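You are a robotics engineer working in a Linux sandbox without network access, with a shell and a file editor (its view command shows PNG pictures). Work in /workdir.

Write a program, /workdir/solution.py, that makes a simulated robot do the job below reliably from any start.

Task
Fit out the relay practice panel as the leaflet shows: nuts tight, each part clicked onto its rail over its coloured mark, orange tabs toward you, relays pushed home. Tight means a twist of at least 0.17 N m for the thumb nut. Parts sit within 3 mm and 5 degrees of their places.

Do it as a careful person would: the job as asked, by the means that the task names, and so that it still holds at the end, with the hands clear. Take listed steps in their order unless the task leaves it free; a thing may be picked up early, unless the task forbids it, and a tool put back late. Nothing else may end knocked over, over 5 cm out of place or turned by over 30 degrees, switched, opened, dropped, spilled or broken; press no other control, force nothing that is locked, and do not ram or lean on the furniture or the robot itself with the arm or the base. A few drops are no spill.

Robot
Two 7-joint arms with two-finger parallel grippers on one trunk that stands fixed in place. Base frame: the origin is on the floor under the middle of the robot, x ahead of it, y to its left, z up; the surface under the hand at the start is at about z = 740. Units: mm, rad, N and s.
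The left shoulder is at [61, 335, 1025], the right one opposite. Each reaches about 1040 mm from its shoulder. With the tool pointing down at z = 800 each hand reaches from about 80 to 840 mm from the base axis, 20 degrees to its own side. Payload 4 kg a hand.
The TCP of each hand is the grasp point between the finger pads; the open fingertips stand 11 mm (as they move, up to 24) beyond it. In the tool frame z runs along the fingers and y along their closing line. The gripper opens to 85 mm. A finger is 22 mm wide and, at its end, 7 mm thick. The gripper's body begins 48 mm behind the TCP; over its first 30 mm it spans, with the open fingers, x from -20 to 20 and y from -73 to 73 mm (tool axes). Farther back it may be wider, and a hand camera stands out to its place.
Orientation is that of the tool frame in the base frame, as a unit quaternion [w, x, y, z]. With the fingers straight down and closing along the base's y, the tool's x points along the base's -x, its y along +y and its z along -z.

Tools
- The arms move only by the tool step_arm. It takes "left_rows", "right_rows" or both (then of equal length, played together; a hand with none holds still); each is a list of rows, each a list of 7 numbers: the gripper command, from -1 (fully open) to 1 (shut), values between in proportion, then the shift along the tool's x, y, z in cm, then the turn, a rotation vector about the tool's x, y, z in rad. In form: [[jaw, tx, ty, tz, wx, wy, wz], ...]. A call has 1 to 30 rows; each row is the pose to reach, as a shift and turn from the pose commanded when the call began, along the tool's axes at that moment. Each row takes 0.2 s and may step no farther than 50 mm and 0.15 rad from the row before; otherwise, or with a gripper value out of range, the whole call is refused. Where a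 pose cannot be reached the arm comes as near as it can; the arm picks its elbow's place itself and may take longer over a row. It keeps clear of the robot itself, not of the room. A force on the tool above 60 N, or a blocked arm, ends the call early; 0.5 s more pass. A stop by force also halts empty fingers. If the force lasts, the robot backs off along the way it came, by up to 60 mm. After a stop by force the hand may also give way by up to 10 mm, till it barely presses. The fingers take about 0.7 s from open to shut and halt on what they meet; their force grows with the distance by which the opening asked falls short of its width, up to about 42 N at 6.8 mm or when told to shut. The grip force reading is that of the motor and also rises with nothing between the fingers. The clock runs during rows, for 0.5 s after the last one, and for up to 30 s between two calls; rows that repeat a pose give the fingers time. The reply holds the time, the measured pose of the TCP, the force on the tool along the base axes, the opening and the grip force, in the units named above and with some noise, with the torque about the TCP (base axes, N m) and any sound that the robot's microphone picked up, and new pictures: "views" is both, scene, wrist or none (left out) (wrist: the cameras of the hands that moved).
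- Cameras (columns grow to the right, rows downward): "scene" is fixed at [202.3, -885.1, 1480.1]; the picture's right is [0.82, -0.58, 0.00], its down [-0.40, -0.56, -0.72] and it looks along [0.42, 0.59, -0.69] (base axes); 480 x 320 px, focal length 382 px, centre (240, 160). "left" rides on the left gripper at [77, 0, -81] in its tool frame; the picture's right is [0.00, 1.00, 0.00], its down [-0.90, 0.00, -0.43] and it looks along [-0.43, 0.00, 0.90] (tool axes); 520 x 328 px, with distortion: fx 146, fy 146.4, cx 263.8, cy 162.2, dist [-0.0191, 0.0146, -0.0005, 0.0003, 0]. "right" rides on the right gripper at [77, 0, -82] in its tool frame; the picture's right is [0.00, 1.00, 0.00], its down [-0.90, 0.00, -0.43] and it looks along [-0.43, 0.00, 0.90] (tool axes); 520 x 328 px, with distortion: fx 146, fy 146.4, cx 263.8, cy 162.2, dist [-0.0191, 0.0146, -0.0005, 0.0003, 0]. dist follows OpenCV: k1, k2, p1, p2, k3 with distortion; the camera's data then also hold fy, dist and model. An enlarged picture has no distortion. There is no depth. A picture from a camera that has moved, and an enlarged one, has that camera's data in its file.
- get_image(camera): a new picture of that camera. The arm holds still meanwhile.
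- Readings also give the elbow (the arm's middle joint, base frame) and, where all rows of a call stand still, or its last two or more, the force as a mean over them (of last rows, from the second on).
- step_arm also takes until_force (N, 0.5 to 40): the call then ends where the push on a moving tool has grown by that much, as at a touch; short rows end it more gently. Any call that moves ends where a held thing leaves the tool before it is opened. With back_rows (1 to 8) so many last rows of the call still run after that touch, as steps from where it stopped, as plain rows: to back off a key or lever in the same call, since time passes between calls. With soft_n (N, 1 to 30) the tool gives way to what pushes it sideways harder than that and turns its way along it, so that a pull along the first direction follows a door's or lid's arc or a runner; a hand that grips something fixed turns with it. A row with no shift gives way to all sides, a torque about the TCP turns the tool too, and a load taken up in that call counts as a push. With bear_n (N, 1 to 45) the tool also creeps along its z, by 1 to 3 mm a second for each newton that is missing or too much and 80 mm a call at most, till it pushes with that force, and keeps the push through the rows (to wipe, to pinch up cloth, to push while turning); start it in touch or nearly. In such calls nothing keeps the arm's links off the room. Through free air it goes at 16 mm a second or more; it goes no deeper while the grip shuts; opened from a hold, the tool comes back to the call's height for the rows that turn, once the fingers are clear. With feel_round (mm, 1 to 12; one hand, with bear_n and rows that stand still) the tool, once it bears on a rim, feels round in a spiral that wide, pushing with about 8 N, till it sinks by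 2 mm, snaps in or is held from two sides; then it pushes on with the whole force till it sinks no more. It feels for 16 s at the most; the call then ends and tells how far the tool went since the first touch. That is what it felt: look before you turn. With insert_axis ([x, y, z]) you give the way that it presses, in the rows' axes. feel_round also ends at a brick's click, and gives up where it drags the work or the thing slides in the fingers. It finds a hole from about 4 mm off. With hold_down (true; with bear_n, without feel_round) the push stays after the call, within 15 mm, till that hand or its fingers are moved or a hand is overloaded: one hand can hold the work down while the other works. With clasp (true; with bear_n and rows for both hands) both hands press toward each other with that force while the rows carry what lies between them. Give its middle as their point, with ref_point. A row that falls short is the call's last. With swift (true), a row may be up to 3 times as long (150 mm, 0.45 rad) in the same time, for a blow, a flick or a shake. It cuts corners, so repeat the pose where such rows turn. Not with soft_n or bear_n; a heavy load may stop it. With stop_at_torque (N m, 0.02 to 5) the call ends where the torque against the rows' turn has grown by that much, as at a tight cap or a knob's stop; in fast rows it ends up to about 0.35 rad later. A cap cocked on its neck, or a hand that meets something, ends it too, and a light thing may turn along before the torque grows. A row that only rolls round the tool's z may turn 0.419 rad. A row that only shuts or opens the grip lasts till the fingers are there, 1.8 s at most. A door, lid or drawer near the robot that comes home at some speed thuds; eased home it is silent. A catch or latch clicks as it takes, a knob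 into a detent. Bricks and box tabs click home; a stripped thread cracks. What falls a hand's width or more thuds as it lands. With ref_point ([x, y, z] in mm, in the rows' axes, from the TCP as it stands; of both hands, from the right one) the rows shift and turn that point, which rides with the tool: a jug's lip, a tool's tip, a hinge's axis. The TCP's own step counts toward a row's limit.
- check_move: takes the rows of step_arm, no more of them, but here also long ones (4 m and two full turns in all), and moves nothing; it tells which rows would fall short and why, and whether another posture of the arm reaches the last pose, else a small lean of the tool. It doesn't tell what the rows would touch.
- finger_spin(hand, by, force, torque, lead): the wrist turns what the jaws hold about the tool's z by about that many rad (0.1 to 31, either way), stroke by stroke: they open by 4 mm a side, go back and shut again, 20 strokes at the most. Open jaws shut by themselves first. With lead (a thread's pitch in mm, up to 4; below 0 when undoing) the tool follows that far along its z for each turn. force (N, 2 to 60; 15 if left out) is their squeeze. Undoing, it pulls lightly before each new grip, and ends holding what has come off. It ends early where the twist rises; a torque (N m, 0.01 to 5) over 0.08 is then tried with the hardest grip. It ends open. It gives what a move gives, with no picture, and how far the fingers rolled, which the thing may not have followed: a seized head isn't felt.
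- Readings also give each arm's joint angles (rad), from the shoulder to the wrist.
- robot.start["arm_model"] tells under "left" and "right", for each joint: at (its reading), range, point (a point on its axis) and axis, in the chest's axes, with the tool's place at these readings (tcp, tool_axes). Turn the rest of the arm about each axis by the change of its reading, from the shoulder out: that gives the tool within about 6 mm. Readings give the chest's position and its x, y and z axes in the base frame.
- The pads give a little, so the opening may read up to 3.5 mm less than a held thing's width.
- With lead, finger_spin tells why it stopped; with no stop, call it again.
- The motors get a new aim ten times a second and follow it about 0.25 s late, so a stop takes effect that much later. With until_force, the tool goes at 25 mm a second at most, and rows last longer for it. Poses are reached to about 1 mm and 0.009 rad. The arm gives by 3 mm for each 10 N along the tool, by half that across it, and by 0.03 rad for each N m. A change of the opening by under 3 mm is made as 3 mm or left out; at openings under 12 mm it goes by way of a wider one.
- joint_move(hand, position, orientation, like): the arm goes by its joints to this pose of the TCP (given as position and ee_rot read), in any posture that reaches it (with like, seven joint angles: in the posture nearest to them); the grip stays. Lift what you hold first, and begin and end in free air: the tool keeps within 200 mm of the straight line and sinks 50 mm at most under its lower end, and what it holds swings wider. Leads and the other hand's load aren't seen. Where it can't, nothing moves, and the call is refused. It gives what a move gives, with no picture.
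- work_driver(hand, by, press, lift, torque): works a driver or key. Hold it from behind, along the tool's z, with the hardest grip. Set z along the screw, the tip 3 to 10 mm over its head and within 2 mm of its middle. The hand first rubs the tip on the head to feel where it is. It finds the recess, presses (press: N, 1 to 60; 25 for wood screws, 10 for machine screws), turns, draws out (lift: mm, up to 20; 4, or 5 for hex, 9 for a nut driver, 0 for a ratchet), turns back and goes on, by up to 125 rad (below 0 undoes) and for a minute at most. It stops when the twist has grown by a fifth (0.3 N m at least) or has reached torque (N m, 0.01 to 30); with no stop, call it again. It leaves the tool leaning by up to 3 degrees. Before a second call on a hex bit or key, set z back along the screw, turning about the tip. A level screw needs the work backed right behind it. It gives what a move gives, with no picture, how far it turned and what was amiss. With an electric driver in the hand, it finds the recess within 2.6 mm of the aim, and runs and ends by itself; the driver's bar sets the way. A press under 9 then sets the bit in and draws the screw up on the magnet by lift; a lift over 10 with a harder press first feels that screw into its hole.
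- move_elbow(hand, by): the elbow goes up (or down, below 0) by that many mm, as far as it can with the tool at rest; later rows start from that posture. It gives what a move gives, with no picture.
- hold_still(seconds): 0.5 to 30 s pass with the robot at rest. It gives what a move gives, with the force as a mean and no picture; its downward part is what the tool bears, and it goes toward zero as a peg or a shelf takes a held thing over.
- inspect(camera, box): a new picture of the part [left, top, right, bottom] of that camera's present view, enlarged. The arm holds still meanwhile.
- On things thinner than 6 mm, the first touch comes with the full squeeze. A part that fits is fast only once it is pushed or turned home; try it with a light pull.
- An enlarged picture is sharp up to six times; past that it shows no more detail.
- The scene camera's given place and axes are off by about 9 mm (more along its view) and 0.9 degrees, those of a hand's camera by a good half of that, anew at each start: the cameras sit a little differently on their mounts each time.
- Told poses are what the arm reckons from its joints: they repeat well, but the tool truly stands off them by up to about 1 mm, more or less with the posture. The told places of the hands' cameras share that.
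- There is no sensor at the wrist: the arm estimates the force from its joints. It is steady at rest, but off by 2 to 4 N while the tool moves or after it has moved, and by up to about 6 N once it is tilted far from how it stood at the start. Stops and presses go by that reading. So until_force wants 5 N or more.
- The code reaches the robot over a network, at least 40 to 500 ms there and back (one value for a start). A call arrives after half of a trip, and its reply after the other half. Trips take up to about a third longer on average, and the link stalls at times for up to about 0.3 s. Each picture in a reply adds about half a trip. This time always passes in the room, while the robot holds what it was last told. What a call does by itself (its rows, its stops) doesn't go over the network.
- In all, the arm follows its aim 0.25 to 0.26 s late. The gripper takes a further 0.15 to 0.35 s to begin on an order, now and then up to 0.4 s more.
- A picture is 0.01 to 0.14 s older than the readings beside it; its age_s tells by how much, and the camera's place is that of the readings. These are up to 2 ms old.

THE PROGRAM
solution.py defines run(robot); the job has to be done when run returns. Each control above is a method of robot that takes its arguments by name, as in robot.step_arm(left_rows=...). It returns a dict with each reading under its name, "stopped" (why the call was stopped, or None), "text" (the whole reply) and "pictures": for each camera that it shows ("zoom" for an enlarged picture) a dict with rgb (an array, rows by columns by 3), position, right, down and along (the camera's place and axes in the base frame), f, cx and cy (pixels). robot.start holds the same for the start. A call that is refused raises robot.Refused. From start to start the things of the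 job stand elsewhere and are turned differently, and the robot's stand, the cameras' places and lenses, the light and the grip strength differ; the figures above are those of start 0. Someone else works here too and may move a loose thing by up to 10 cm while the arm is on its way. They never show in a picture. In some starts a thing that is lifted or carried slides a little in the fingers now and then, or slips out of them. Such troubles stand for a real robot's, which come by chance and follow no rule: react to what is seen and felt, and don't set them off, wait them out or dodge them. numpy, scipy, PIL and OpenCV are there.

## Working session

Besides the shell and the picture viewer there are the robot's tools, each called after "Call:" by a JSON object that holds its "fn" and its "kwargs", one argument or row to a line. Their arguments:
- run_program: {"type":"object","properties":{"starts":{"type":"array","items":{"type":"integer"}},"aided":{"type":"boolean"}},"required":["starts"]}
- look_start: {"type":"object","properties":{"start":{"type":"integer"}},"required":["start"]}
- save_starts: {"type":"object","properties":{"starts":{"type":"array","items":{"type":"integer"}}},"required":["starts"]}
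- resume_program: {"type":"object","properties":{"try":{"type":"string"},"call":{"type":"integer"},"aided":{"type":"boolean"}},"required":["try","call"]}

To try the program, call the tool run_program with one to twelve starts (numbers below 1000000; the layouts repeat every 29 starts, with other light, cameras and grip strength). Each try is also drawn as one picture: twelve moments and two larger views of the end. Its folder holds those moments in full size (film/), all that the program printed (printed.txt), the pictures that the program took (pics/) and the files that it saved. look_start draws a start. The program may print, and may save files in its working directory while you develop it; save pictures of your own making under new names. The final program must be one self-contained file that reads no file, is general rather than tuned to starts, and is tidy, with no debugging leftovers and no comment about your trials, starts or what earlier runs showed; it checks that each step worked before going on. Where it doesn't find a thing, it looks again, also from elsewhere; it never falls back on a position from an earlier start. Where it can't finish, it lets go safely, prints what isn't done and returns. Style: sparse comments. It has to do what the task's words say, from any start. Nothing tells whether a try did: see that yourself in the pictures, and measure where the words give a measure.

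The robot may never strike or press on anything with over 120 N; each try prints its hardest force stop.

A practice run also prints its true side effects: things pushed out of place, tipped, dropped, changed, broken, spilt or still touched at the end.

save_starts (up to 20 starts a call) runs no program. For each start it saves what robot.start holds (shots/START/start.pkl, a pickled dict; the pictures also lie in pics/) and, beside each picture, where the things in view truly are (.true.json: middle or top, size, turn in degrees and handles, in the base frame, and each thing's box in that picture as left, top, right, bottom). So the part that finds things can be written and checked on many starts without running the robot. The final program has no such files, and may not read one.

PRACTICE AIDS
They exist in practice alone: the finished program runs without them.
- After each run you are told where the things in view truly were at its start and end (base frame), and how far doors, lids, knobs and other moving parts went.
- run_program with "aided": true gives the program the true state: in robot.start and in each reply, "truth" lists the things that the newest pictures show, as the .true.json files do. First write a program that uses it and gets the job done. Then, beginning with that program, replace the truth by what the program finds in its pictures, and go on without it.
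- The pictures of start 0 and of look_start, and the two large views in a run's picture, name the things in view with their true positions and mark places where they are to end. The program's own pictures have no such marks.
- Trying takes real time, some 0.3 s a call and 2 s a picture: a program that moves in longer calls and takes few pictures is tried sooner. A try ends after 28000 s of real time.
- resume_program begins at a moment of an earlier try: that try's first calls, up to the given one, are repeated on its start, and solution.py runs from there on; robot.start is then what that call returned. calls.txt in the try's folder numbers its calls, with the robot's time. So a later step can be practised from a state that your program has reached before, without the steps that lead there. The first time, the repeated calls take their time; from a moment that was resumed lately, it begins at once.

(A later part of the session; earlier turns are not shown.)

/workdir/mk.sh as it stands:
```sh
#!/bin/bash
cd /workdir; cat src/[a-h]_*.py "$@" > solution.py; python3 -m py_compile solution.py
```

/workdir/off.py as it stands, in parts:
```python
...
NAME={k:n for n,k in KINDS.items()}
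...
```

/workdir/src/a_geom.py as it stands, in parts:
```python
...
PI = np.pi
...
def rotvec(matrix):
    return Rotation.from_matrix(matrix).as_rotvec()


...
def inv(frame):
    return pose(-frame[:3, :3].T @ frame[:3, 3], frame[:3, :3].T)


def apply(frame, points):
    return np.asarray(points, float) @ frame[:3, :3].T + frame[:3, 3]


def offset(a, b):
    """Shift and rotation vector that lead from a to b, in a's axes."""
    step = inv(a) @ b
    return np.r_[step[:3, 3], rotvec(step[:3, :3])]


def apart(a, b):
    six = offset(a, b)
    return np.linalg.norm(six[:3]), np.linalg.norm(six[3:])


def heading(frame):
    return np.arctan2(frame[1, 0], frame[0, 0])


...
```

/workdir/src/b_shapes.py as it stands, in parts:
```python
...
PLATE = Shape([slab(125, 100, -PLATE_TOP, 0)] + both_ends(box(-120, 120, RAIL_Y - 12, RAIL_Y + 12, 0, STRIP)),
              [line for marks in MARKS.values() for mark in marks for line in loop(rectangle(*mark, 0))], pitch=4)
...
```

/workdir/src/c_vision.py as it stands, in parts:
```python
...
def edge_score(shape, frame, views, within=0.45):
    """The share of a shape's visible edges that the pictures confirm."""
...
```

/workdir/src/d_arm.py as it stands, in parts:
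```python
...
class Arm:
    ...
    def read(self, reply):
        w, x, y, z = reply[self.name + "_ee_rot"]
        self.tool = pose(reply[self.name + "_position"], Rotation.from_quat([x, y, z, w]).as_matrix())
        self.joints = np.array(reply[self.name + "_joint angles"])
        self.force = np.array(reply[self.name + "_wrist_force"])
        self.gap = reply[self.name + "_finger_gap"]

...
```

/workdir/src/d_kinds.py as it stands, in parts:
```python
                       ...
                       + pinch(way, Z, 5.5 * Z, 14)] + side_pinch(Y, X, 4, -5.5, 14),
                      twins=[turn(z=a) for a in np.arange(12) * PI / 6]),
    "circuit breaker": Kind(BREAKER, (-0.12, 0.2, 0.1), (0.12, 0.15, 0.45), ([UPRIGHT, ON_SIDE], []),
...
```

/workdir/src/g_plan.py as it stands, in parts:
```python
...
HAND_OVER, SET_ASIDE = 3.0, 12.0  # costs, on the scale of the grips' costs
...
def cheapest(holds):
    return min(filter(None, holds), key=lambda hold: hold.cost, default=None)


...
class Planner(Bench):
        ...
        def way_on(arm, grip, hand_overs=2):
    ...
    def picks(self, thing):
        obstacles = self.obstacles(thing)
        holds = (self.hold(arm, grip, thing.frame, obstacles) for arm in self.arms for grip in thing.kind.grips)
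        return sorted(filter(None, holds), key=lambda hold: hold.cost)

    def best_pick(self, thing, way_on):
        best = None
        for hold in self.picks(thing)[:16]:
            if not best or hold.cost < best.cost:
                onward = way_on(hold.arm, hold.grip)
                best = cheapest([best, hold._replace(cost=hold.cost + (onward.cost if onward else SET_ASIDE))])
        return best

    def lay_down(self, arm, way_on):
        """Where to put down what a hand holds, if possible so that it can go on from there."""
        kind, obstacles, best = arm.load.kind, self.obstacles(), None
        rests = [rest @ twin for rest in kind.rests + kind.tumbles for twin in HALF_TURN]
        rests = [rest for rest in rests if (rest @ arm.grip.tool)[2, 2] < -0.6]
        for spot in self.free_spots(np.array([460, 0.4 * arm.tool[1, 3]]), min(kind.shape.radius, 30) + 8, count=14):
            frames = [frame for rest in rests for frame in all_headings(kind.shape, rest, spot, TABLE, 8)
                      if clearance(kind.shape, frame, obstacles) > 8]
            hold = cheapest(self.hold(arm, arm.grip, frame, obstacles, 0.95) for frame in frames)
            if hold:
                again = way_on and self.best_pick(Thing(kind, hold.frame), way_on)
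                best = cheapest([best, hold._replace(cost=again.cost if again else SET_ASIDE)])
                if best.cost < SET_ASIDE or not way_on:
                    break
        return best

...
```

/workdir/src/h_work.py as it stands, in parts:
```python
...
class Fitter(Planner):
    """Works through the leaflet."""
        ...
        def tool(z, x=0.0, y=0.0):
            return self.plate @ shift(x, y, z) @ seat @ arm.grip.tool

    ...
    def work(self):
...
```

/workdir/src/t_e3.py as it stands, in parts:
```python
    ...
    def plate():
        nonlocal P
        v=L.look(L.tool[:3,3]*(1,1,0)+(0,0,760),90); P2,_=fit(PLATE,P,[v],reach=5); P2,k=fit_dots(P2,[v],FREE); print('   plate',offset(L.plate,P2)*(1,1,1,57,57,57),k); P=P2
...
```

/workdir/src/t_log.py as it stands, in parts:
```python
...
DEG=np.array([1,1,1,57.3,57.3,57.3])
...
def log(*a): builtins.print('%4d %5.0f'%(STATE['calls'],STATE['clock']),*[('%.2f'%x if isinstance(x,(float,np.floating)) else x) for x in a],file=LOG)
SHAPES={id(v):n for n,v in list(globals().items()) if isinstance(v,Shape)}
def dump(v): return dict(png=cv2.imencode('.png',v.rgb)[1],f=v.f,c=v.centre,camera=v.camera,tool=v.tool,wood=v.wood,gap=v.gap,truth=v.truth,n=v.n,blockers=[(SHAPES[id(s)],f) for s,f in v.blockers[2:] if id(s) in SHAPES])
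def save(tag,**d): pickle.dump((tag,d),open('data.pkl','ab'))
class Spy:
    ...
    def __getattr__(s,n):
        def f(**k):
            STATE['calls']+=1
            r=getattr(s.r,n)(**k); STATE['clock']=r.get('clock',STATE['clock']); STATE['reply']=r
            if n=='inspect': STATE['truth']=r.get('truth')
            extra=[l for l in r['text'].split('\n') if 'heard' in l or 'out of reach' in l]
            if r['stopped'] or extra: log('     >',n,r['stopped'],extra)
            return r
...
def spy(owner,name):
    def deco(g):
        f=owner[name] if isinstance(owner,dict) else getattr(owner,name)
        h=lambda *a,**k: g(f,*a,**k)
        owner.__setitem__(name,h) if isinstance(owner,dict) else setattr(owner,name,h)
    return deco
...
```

```bash
cd /workdir; python3 - <<'EOF'
p='src/g_plan.py'; s=open(p).read()
a=s.index("    def best_pick"); b=s.index("    def lay_down")
s=s[:a]+'''    def best_pick(self, thing, way_on):
        holds = self.picks(thing)[:16]
        best = holds[0]._replace(cost=holds[0].cost + SET_ASIDE) if holds else None
        for hand_overs, hold in itertools.product(range(3), holds):
            if hold.cost + hand_overs * HAND_OVER < best.cost and (onward := way_on(hold.arm, hold.grip, hand_overs)):
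                best = cheapest([best, hold._replace(cost=hold.cost + onward.cost)])
        return best

'''+s[b:]
open(p,'w').write(s)
p='src/d_kinds.py'; s=open(p).read()
s=s.replace("np.arange(12) * PI / 6]","np.arange(4) * PI / 2]")
open(p,'w').write(s)
EOF
cat >> src/t_log.py <<'EOF'
def gs(g): return 'y%s z%s w%.0f'%(g.tool[:3,1].round().astype(int),g.tool[:3,2],g.width)
def snap(b): save('bench',plate=b.plate,top=b.top,fixtures=[(SHAPES[id(s)],f) for s,f in b.fixtures],loose=[(NAME[t.kind],t.frame,t.votes,t.likeness) for t in b.loose],fitted=[(NAME[t.kind],t.frame) for t in b.fitted],arms=[(a.mount_error,a.wood) for a in b.arms],start=STATE.pop('start',None),calls=STATE['calls'])
@spy(Fitter,'fit_part')
def _(f,b,st): log('=====',st.name,'real %.0f cpu %.0f'%(time.time()-T0,time.process_time())); snap(b); return f(b,st)
@spy(Fitter,'turn_to_face')
def _(f,b): log('===== turn'); snap(b); return f(b)
@spy(Fitter,'pick')
def _(f,b,t,h): log('pick',NAME[t.kind],t.middle,h.arm.name,gs(h.grip),'cost',h.cost,'room',h.room); return f(b,t,h)
@spy(Fitter,'take')
def _(f,b,a,t,g):
    e=offset(t.frame@g.tool,a.tool)*DEG
    try: return f(b,a,t,g)
    finally: log('  take',e,'gap',a.gap,'F',a.force)
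@spy(Fitter,'hand_over')
def _(f,b,a,h): log('hand_over',h.frame[:3,3],gs(h.grip),h.cost); return f(b,a,h)
@spy(Fitter,'set_aside')
def _(f,b,a,*w): log('set_aside'); return f(b,a,*w)
@spy(Fitter,'seat')
def _(f,b,st,h):
    log('seat',h.arm.name,gs(h.grip),h.cost,'room',h.room); STATE['seat']=(b,inv(b.plate)@h.frame)
    try: return f(b,st,h)
    finally: STATE['seat']=None
def where(a):
    b,s=STATE['seat']; p=inv(b.plate)@a.held; return np.r_[(p-s)[:3,3],rotvec(p[:3,:3]@s[:3,:3].T)]*DEG
@spy(Arm,'feel')
def _(f,a,*r,**k):
    x=f(a,*r,**k)
    if STATE.get('seat') and a.load and (x or where(a)[2]<8): log('  touch' if x else '  no touch',where(a),'F',a.force)
    elif x: log('  touch',offset(r[0],a.tool)*DEG,a.force)
    return x
@spy(Fitter,'push_home')
def _(f,b,a,*u):
    STATE['trace']=tr=[]; x=f(b,a,*u); STATE['trace']=None; log('  push',x,' '.join('%.1f:%.0f'%(w[2],F[2]) for w,F in tr),'side',tr[-2][1][:2] if len(tr)>1 else '',where(a)); return x
@spy(Arm,'call')
def _(f,a,c,**k):
    r=f(a,c,**k)
    if STATE.get('trace') is not None: STATE['trace'].append((where(a),a.force))
    if c=='finger_spin': log('  spin',r.get('fingers rolled'),r.get('strokes'),where(a)[:3],a.gap,a.force)
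    return r
@spy(globals(),'fit_in_hand')
def _(f,s,g,vs):
    x=f(s,g,vs); log('  held',len(vs),np.r_[vs[0].tool[:3,:3].T@(apply(x,s.middle)-apply(g,s.middle)),vs[0].tool[:3,:3].T@rotvec(x[:3,:3]@g[:3,:3].T)]*DEG,edge_score(s,x,vs)); save('held',shape=SHAPES[id(s)],guess=g,frame=x,views=[dump(v) for v in vs]); return x
@spy(Thing,'orient')
def _(f,t,vs):
    was=t.votes.any(); x=f(t,vs)
    if x and was: log('  GUISE CHANGED',t.votes)
    return x
@spy(globals(),'track_plate')
def _(f,v,g):
    x=f(v,g); save('plate',guess=g,frame=x,views=[dump(v)])
    if x is None or apart(g,x)[0]>1: log('  plate',None if x is None else offset(g,x)*DEG,edge_score(PLATE,g if x is None else x,[v],.8))
    return x
@spy(Fitter,'check_seat')
def _(f,b,a,t,s):
    e,sc,v=f(b,a,t,s); log('  SEATED',e*DEG,sc); save('seated',name=NAME[t.kind],frame=b.plate@s,views=[dump(v)])
@spy(Planner,'stroke')
def _(f,b,p): x=f(b,p); log('stroke',x[0].name,x[1][:2,3],len(x[2]),len(p),p[-1][:2,3],np.degrees(heading(p[-1]))); return x
EOF
sed -i "s/if r\['stopped'\] or extra: log('     >',n,r\['stopped'\],extra)/if r['stopped'] and 'as much as was asked' not in r['stopped'] or extra: log('     >',n,r['stopped'],extra)/" src/t_log.py
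cat > src/t_run.py <<'EOF'
T0=time.time()
def run(robot):
    STATE['start']=dict(robot.start); b=Fitter(Spy(robot))
    try: b.work(); print('DONE')
    except Exception: log(traceback.format_exc()); print('FAILED',len(b.fitted))
    log('end real %.0f cpu %.0f MB %.0f'%(time.time()-T0,time.process_time(),resource.getrusage(0).ru_maxrss/1e3))
EOF
./mk.sh src/t_log.py src/t_run.py
```

```text
(no output)
```

Call:
{"fn": "run_program", "kwargs": {
  "starts": [0,4,7,9],
  "aided": true
}}

```text
start 0: the program ran to its end; ended at 1705 s after 582 calls; force stops 0; side effects: kit term grey1 is still touched; kit term red is still touched; picture: runs/020_start0/film.png
truly, at the start (base frame, mm): perforated plate middle [524.0, -74.0, 760.0], turned 12.0 degrees; mounting rail middle [597.0, 98.0, 760.0], turned -2.0 degrees; mounting rail middle [600.0, 167.0, 760.0], turned -2.0 degrees; thumb nut middle [516.0, 390.0, 749.0], turned 127.0 degrees; thumb nut middle [548.0, 307.0, 749.0], turned 28.0 degrees; thumb nut middle [699.0, 19.0, 749.0], turned -180.0 degrees; thumb nut middle [479.0, 271.0, 749.0], turned 16.0 degrees; wide black relay base middle [746.0, -584.0, 754.0], turned -25.0 degrees; narrow black relay base middle [743.0, -59.0, 751.0], turned -164.0 degrees; grey relay base middle [493.0, -503.0, 754.0], turned 59.0 degrees; blue relay base middle [443.0, -403.0, 751.0], turned 127.0 degrees; circuit breaker middle [664.0, 266.0, 778.0], turned -80.0 degrees; earth bar middle [691.0, 349.0, 748.0], turned -58.0 degrees; grey terminal block middle [471.0, -297.0, 746.0], turned 85.0 degrees; blue terminal block middle [823.0, -378.0, 746.0], turned -180.0 degrees; red terminal block middle [673.0, -307.0, 746.0], turned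 82.0 degrees
truly, at the end (base frame, mm): perforated plate middle [519.0, 80.0, 940.0], turned 59.0 degrees; mounting rail middle [475.0, 86.0, 925.0], turned -121.0 degrees; mounting rail middle [561.0, 86.0, 962.0], turned -121.0 degrees; thumb nut middle [437.0, 33.0, 1012.0], turned 84.0 degrees; thumb nut middle [524.0, 33.0, 1049.0], turned -158.0 degrees; thumb nut middle [595.0, 150.0, 882.0], turned 21.0 degrees; thumb nut middle [509.0, 150.0, 845.0], turned 0.0 degrees; wide black relay base middle [746.0, -584.0, 754.0], turned -25.0 degrees; narrow black relay base middle [743.0, -59.0, 751.0], turned -164.0 degrees; grey relay base middle [493.0, -503.0, 754.0], turned 59.0 degrees; blue relay base middle [443.0, -403.0, 751.0], turned 127.0 degrees; circuit breaker middle [444.0, 77.0, 997.0], turned 58.0 degrees; earth bar middle [493.0, 134.0, 882.0], turned -121.0 degrees; grey terminal block middle [468.0, 98.0, 940.0], turned -121.0 degrees; blue terminal block middle [823.0, -378.0, 746.0], turned -180.0 degrees; red terminal block middle [464.0, 91.0, 950.0], turned -122.0 degrees
FAILED 9

start 4: the program ran to its end; ended at 2084 s after 894 calls; force stops 0; side effects: none; picture: runs/020_start4/film.png
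truly, at the start (base frame, mm): perforated plate middle [480.0, 90.0, 760.0], turned -90.0 degrees; mounting rail middle [498.0, 300.0, 760.0], turned 2.0 degrees; mounting rail middle [496.0, 370.0, 760.0], turned 2.0 degrees; thumb nut middle [368.0, 248.0, 749.0], turned 77.0 degrees; thumb nut middle [682.0, 340.0, 749.0], turned 56.0 degrees; thumb nut middle [425.0, 542.0, 749.0], turned 160.0 degrees; thumb nut middle [294.0, 492.0, 749.0], turned 41.0 degrees; wide black relay base middle [392.0, -416.0, 754.0], turned -160.0 degrees; narrow black relay base middle [414.0, -99.0, 751.0], turned 144.0 degrees; grey relay base middle [384.0, -302.0, 754.0], turned -81.0 degrees; blue relay base middle [618.0, -198.0, 751.0], turned -69.0 degrees; circuit breaker middle [562.0, 467.0, 778.0], turned -100.0 degrees; earth bar middle [447.0, 464.0, 748.0], turned 72.0 degrees; grey terminal block middle [338.0, -124.0, 746.0], turned -3.0 degrees; blue terminal block middle [330.0, -201.0, 746.0], turned 179.0 degrees; red terminal block middle [304.0, -289.0, 746.0], turned -17.0 degrees
truly, at the end (base frame, mm): perforated plate middle [481.0, 91.0, 760.0], turned -91.0 degrees; mounting rail middle [435.0, 91.0, 767.0], turned -91.0 degrees; mounting rail middle [529.0, 90.0, 767.0], turned -91.0 degrees; thumb nut middle [433.0, -16.0, 773.0], turned 41.0 degrees; thumb nut middle [527.0, -17.0, 773.0], turned 146.0 degrees; thumb nut middle [529.0, 199.0, 773.0], turned 157.0 degrees; thumb nut middle [435.0, 200.0, 773.0], turned 7.0 degrees; wide black relay base middle [431.0, 71.0, 777.0], turned -91.0 degrees; narrow black relay base middle [432.0, 160.0, 777.0], turned -91.0 degrees; grey relay base middle [430.0, 24.0, 777.0], turned -91.0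 degrees; blue relay base middle [431.0, 117.0, 777.0], turned -91.0 degrees; circuit breaker middle [529.0, 161.0, 801.0], turned -91.0 degrees; earth bar middle [527.0, 25.0, 782.0], turned -91.0 degrees; grey terminal block middle [528.0, 97.0, 786.0], turned -91.0 degrees; blue terminal block middle [528.0, 71.0, 786.0], turned 89.0 degrees; red terminal block middle [528.0, 110.0, 786.0], turned 90.0 degrees
DONE

start 7: the program ran to its end; ended at 2056 s after 843 calls; force stops 0; side effects: kit clear2 is still touched; picture: runs/020_start7/film.png
truly, at the start (base frame, mm): perforated plate middle [584.0, 78.0, 760.0], turned 98.0 degrees; mounting rail middle [539.0, 298.0, 760.0], turned 6.0 degrees; mounting rail middle [531.0, 367.0, 760.0], turned 6.0 degrees; thumb nut middle [411.0, 563.0, 749.0], turned -125.0 degrees; thumb nut middle [471.0, 454.0, 749.0], turned -5.0 degrees; thumb nut middle [605.0, 592.0, 749.0], turned 114.0 degrees; thumb nut middle [553.0, 611.0, 749.0], turned -44.0 degrees; wide black relay base middle [438.0, -419.0, 754.0], turned -101.0 degrees; narrow black relay base middle [398.0, -82.0, 751.0], turned -13.0 degrees; grey relay base middle [344.0, -196.0, 754.0], turned -1.0 degrees; blue relay base middle [406.0, 85.0, 751.0], turned -123.0 degrees; circuit breaker middle [582.0, 490.0, 778.0], turned -56.0 degrees; earth bar middle [677.0, 463.0, 748.0], turned -5.0 degrees; grey terminal block middle [424.0, 11.0, 746.0], turned 92.0 degrees; blue terminal block middle [745.0, -168.0, 746.0], turned -131.0 degrees; red terminal block middle [660.0, -246.0, 746.0], turned -170.0 degrees
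truly, at the end (base frame, mm): perforated plate middle [585.0, 77.0, 760.0], turned 98.0 degrees; mounting rail middle [538.0, 71.0, 767.0], turned -82.0 degrees; mounting rail middle [632.0, 83.0, 767.0], turned 98.0 degrees; thumb nut middle [523.0, 177.0, 773.0], turned 122.0 degrees; thumb nut middle [616.0, 191.0, 773.0], turned -83.0 degrees; thumb nut middle [646.0, -23.0, 773.0], turned 89.0 degrees; thumb nut middle [553.0, -36.0, 774.0], turned 91.0 degrees; wide black relay base middle [631.0, 105.0, 777.0], turned 98.0 degrees; narrow black relay base middle [644.0, 17.0, 777.0], turned 98.0 degrees; grey relay base middle [625.0, 151.0, 777.0], turned 98.0 degrees; blue relay base middle [638.0, 59.0, 777.0], turned 98.0 degrees; circuit breaker middle [548.0, 1.0, 801.0], turned 98.0 degrees; earth bar middle [529.0, 136.0, 782.0], turned 98.0 degrees; grey terminal block middle [539.0, 64.0, 786.0], turned -82.0 degrees; blue terminal block middle [536.0, 90.0, 786.0], turned -82.0 degrees; red terminal block middle [541.0, 51.0, 786.0], turned -82.0 degrees
FAILED 17

start 9: the program ran to its end; ended at 2384 s after 1001 calls; force stops 0; side effects: none; picture: runs/020_start9/film.png
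truly, at the start (base frame, mm): perforated plate middle [430.0, 74.0, 760.0], turned -169.0 degrees; mounting rail middle [417.0, 250.0, 760.0], turned -2.0 degrees; mounting rail middle [420.0, 320.0, 760.0], turned -2.0 degrees; thumb nut middle [590.0, 530.0, 749.0], turned -153.0 degrees; thumb nut middle [361.0, 478.0, 749.0], turned -18.0 degrees; thumb nut middle [246.0, 137.0, 749.0], turned -119.0 degrees; thumb nut middle [398.0, 409.0, 749.0], turned -50.0 degrees; wide black relay base middle [312.0, -248.0, 754.0], turned 171.0 degrees; narrow black relay base middle [349.0, -130.0, 751.0], turned 65.0 degrees; grey relay base middle [425.0, -457.0, 754.0], turned -179.0 degrees; blue relay base middle [251.0, -253.0, 751.0], turned 14.0 degrees; circuit breaker middle [483.0, 391.0, 778.0], turned -95.0 degrees; earth bar middle [583.0, 260.0, 748.0], turned 172.0 degrees; grey terminal block middle [703.0, -314.0, 746.0], turned -128.0 degrees; blue terminal block middle [258.0, -137.0, 746.0], turned 65.0 degrees; red terminal block middle [590.0, -214.0, 746.0], turned -52.0 degrees
truly, at the end (base frame, mm): perforated plate middle [420.0, 72.0, 760.0], turned -94.0 degrees; mounting rail middle [373.0, 74.0, 767.0], turned 86.0 degrees; mounting rail middle [467.0, 68.0, 767.0], turned -94.0 degrees; thumb nut middle [474.0, 176.0, 773.0], turned 82.0 degrees; thumb nut middle [380.0, 183.0, 773.0], turned 125.0 degrees; thumb nut middle [365.0, -33.0, 773.0], turned -159.0 degrees; thumb nut middle [459.0, -39.0, 773.0], turned 137.0 degrees; wide black relay base middle [368.0, 54.0, 777.0], turned -94.0 degrees; narrow black relay base middle [375.0, 143.0, 777.0], turned -94.0 degrees; grey relay base middle [365.0, 8.0, 777.0], turned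 -94.0 degrees; blue relay base middle [372.0, 100.0, 777.0], turned -94.0 degrees; circuit breaker middle [472.0, 138.0, 801.0], turned -94.0 degrees; earth bar middle [462.0, 3.0, 782.0], turned -94.0 degrees; grey terminal block middle [467.0, 75.0, 786.0], turned 86.0 degrees; blue terminal block middle [465.0, 49.0, 786.0], turned 86.0 degrees; red terminal block middle [468.0, 88.0, 786.0], turned -94.0 degrees
FAILED 20
```

```bash
cd /workdir && wc -l src/*.py && cat mk.sh && ls runs | tail -20
```

```text
    92 src/a_geom.py
   190 src/b_shapes.py
   299 src/c_vision.py
   202 src/d_arm.py
   168 src/d_kinds.py
    60 src/dev.py
    30 src/e1.py
   169 src/e_survey.py
   194 src/f_bench.py
   186 src/g_plan.py
   291 src/h_work.py
    38 src/kin.py
    89 src/t_base.py
    26 src/t_collect.py
    25 src/t_e1.py
    32 src/t_e2.py
    20 src/t_e3.py
     9 src/t_e4.py
    32 src/t_e5.py
    40 src/t_e6.py
   108 src/t_log.py
     6 src/t_run.py
     6 src/t_s1.py
  2312 total
#!/bin/bash
cd /workdir; cat src/[a-h]_*.py "$@" > solution.py; python3 -m py_compile solution.py
019_start26
019_start3
019_start4
019_start5
019_start6
019_start7
019_start8
020_start0
020_start4
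020_start7
020_start9
cal0.pkl
cal1.pkl
cal13.pkl
cal2.pkl
cal20.pkl
cal26.pkl
cal6.pkl
cal9.pkl
parts0.pkl
```

```bash
cd /workdir && cat src/h_work.py
```

```text
# ---------------------------------------------------------------- doing the job

HOVER = 95.0
NUT_TORQUE = 0.3
FACING = -PI / 2  # the plate's heading with the orange tabs toward the robot


class Fitter(Planner):
    """Works through the leaflet."""

    def __init__(self, robot):
        super().__init__(robot)
        self.last_place = np.array([500.0, 0, TABLE])
        self.chosen = []

    def fit_part(self, step):
        self.setbacks.clear()
        for _ in range(24):
            try:
                if self.advance(step):
                    return
            except Trouble:
                self.setbacks.update(self.chosen)
                self.recover()
        raise Trouble(f"the {step.name} would not go on")

    def advance(self, step):
        """Takes the next move toward fitting a part; tells whether it is fitted."""
        arm = next((arm for arm in self.arms if arm.load), None)
        if not arm:
            self.fetch(step)
            return False
        way_on = self.ways(step, arm.tool[:3, 3]) if arm.load.kind is step.kind else None
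        hold = way_on and way_on(arm, arm.grip)
        self.chosen = [(hold.arm, hold.grip)] if hold else []
        if not hold or hold.cost >= SET_ASIDE:
            self.set_aside(arm, way_on)
        elif hold.arm is not arm:
            self.hand_over(arm, hold)
        else:
            self.seat(step, hold)
            return True
        return False

    def recover(self):
        """Takes stock of the hands after a mishap and gets them clear."""
        for arm in self.arms:
            arm.rest()
            arm.aim = arm.tool
            if arm.load and arm.gap < 5:
                self.last_place, arm.load = arm.held[:3, 3], None
        for arm in sorted(self.arms, key=lambda arm: bool(arm.load)):
            other = self.other(arm)
            with contextlib.suppress(Trouble):
                if not arm.load and not arm.asked:
                    arm.set_gap(arm.gap + 10)
                if room(arm.bodies(arm.tool), other.bodies(other.tool)) < 25:
                    arm.glide(arm.tool @ BACK_OFF)
                elif arm.tool[2, 3] < TABLE + 150:
                    arm.rise(TABLE + 160 - arm.tool[2, 3])

    def fetch(self, step):
        if self.missing():
            self.search(self.last_place)
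        things = [thing for thing in self.loose if thing.kind is step.kind]
        if not things:
            raise Trouble(f"the {step.name} is not to be seen")
        way_on = self.ways(step, things[0].middle)
        options = [(self.best_pick(thing, way_on), thing) for thing in things]
        if not any(hold for hold, _ in options):
            neighbours = sorted(self.loose, key=lambda other: clearance(*things[0].body, [other.body]))[1:4]
            options = [(cheapest(self.picks(thing)), thing) for thing in neighbours]
        hold, thing = min(options, key=lambda option: option[0].cost if option[0] else np.inf, default=(None, None))
        if not hold:
            raise Trouble(f"the {step.name} cannot be taken hold of")
        self.chosen = [(hold.arm, hold.grip)]
        self.pick(thing, hold)

    def pick(self, thing, hold):
        arm, grip = hold.arm, hold.grip
        self.last_place = thing.middle
        arm.asked = min(grip.width + 9 + min(hold.room, 11), OPEN)
        self.travel(arm, arm.eased(shift(z=HOVER) @ thing.frame @ grip.tool))
        views = [arm.look(thing.middle, 105)]
        gone = [other for other in self.loose if is_gone(other, views)]
        if not gone:
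            arm.glide(shift(z=40) @ thing.frame @ grip.tool, 70)
            views.append(arm.look(thing.middle, thing.shape.radius + 8))
            gone = [thing] if is_gone(thing, views[1:]) else []
        if gone:
            self.loose = [other for other in self.loose if other not in gone]
            self.chosen = []
            raise Trouble("something has been moved")
        spread = ON_TABLE[:5] + (1e-4,) if thing.shape is NUT and abs(thing.frame[2, 2]) > 0.9 else ON_TABLE
        thing.frame = fit(*thing.body, views, spread)[0]
        tool = thing.frame @ grip.tool
        if (arm.feel(shift(z=8) @ tool) or arm.feel(tool)) and apart(arm.tool, tool)[0] > 2:
            self.loose.remove(thing)
            raise Trouble("the fingers met something")
        self.loose.remove(thing)
        self.take(arm, thing, grip)
        arm.rise(HOVER)
        self.check_load(arm)

    def take(self, arm, thing, grip):
        """Shuts the fingers on a part, which squares it up between them."""
        arm.set_gap(0)
        if abs(arm.gap - grip.width) > 3.5:
            raise Trouble("the fingers did not shut on the part as they should")
        off = offset(thing.frame @ grip.tool, arm.tool) * (1, 0, 1, 0, 1, 0)
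        arm.load, arm.grip = thing, Grip(grip.tool @ nudge(off), grip.width, grip.cost)

    def check_load(self, arm, helper=None):
        """Measures how a part lies in the fingers, with the other hand's camera too if that is near."""
        thing = arm.load
        middle, radius = apply(arm.held, thing.shape.middle), thing.shape.radius + 8
        views = [arm.look(middle, radius, hand(helper.gap, helper.tool) if helper else ())]
        if arm.gap < 5:
            raise Trouble("the part has slipped out")
        if helper:
            views.append(helper.look(middle, radius, hand(arm.gap, arm.tool)))
        thing.frame = fit_in_hand(thing.shape, arm.held, views)
        thing.orient(views)
        moved = apart(arm.held, thing.frame)
        arm.grip = Grip(inv(thing.frame) @ arm.tool, arm.grip.width, arm.grip.cost)
        return moved[0] < 2.5 and moved[1] < 0.06

    def hand_over(self, giver, hold):
        taker, thing = hold.arm, giver.load
        self.travel(giver, hold.frame @ giver.grip.tool)
        taker.asked = hold.grip.width + 14
        self.travel(taker, hold.frame @ hold.grip.tool @ BACK_OFF, alone=False)
        if not self.check_load(giver, taker):
            return
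        tool = thing.frame @ hold.grip.tool
        taker.glide(tool @ shift(z=-35), 70)
        if (taker.feel(tool @ shift(z=-20)) or taker.feel(tool)) and apart(taker.tool, tool)[0] > 2:
            raise Trouble("the hands met each other")
        self.take(taker, thing, hold.grip)
        giver.load = None
        giver.set_gap(giver.gap + 12)
        giver.glide(giver.aim @ BACK_OFF, 70)
        self.check_load(taker, giver)

    def set_aside(self, arm, way_on=None):
        hold = self.lay_down(arm, way_on)
        if not hold:
            raise Trouble("there is no room to put the part down")
        self.travel(arm, arm.eased(shift(z=HOVER) @ hold.frame @ arm.grip.tool))
        if not self.check_load(arm):
            return
        tool = hold.frame @ arm.grip.tool
        arm.glide(shift(z=25) @ tool, 70)
        arm.feel(shift(z=-6) @ tool, 6)
        arm.load.frame = hold.frame
        self.loose.append(arm.load)
        self.let_go(arm)

    def let_go(self, arm):
        arm.load = None
        arm.set_gap(arm.grip.width + 9)
        arm.rise(HOVER)

    def seat(self, step, hold):
        arm, thing = hold.arm, hold.arm.load
        seat = inv(self.plate) @ hold.frame
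        on_studs = thing.shape in (RAIL, NUT)
        clear = 21 if on_studs else 11
        # A terminal block comes down a little apart from its neighbour.
        aside = 3 if thing.shape is BLOCK else 0

        def tool(z, x=0.0, y=0.0):
            return self.plate @ shift(x, y, z) @ seat @ arm.grip.tool

        def height():
            return (inv(self.plate @ seat) @ arm.held)[2, 3]

        self.last_place = hold.frame[:3, 3]
        self.travel(arm, arm.eased(tool(HOVER, aside)))
        self.find_plate(arm)
        if not self.check_load(arm):
            raise Trouble("the part has shifted in the fingers")
        arm.glide(tool(55, aside), 70)
        if arm.feel(tool(clear + 8, aside)):
            raise Trouble("something is in the way over the plate")
        for x, y in ((0, 0), (0, 1), (0, -1), (1, 0), (-1, 0)):
            self.find_plate(arm)
            if not self.check_load(arm):
                raise Trouble("the part has shifted in the fingers")
            arm.feel(tool(clear + 4, x, y))
            arm.feel(tool(clear, x, y))
            unloaded = arm.force
            arm.feel(tool(-8, x, y), 6)
            if thing.shape is RAIL:
                done = height() < 2.5
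            elif thing.shape is NUT:
                done = height() < 10 and self.screw_down(arm, seat)
            else:
                done = height() < 7 and self.push_home(arm, unloaded)
            if done:
                break
            arm.glide(tool(clear + 8), 30)
        else:
            raise Trouble(f"the {step.name} does not go home")
        self.let_go(arm)
        self.check_seat(arm, thing, seat)

    def push_home(self, arm, unloaded):
        """Presses straight down, harder and harder, until the part is heard to snap in."""
        snapped = False
        for _ in range(14):
            load = arm.force - unloaded
            if load[2] > 50:
                break
            deeper = shift(*0.15 * load[:2], -min(4, (54 - load[2]) / 3)) @ arm.aim
            reply = arm.play(arm.line(deeper, 12) + [deeper])
            snapped = "snap" in reply["text"] or "click" in reply["text"]
            if snapped or reply["stopped"]:
                break
        arm.play(arm.line(arm.tool, 30))
        return snapped

    def screw_down(self, arm, seat):
        for _ in range(8):
            reply = arm.call("finger_spin", hand=arm.name, by=31, lead=1.0, torque=NUT_TORQUE)
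            arm.aim, arm.asked = arm.tool, arm.gap
            if reply["stopped"]:
                return True
        return False

    def check_seat(self, arm, thing, seat):
        thing.frame = seat
        self.fitted.append(thing)
        self.find_plate(arm)
        view = arm.look(apply(self.plate @ seat, thing.shape.middle), thing.shape.radius + 8, self.panel()[5:-1])
        frame, score = fit(thing.shape, self.plate @ seat, [view])
        return offset(self.plate @ seat, frame), score, view

    def slide_plate(self, end_cost, is_done):
        """Slides and turns the plate over the table by one of its rails."""
        for _ in range(10):
            if is_done():
                return
            try:
                path = self.slide_path(end_cost)
                arm, handle, tools = self.stroke(path)
                arm.asked = 46
                self.travel(arm, arm.eased(shift(z=HOVER) @ self.plate @ handle))
                self.find_plate(arm)
                arm.glide(shift(z=55) @ self.plate @ handle, 70)
                if arm.feel(self.plate @ handle) and apart(arm.tool, self.plate @ handle)[0] > 2:
                    raise Trouble("the fingers met something")
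                arm.set_gap(0)
                try:
                    if abs(arm.gap - 35) < 3.5:
                        arm.move(tools)
                finally:
                    self.plate = arm.tool @ inv(handle)
                arm.set_gap(46)
                arm.rise(HOVER)
                self.find_plate(arm)
            except Trouble:
                self.recover()
                self.search_plate()
        raise Trouble("the plate would not move into place")

    def draw_near(self):
        """Draws the plate in if a stud is beyond the reach of both hands."""
        def overreach(places, angle):
            studs = places[..., None, :] + np.array(STUDS) @ rotation(angle * Z)[:2, :2].T
            reach = np.minimum(*(np.linalg.norm(studs - arm.chain.shoulder[:2], axis=-1) for arm in self.arms))
            return np.maximum(reach.max(-1) - 685, 0)

        self.slide_plate(lambda places, angle: 3 * overreach(places, angle),
                         lambda: overreach(self.plate[:2, 3], heading(self.plate)) < 18)

    def turn_to_face(self):
        self.slide_plate(lambda places, angle: np.full(places.shape[:2], 2e4 * abs(wrap(angle - FACING))),
                         lambda: abs(wrap(heading(self.plate) - FACING)) < 0.08)

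    def work(self):
        self.survey(560)
        for step in STEPS:
            if step.kind.shape is NUT:
                self.draw_near()
            self.fit_part(step)
        self.turn_to_face()
        for arm in self.arms:
            self.park(arm)
```

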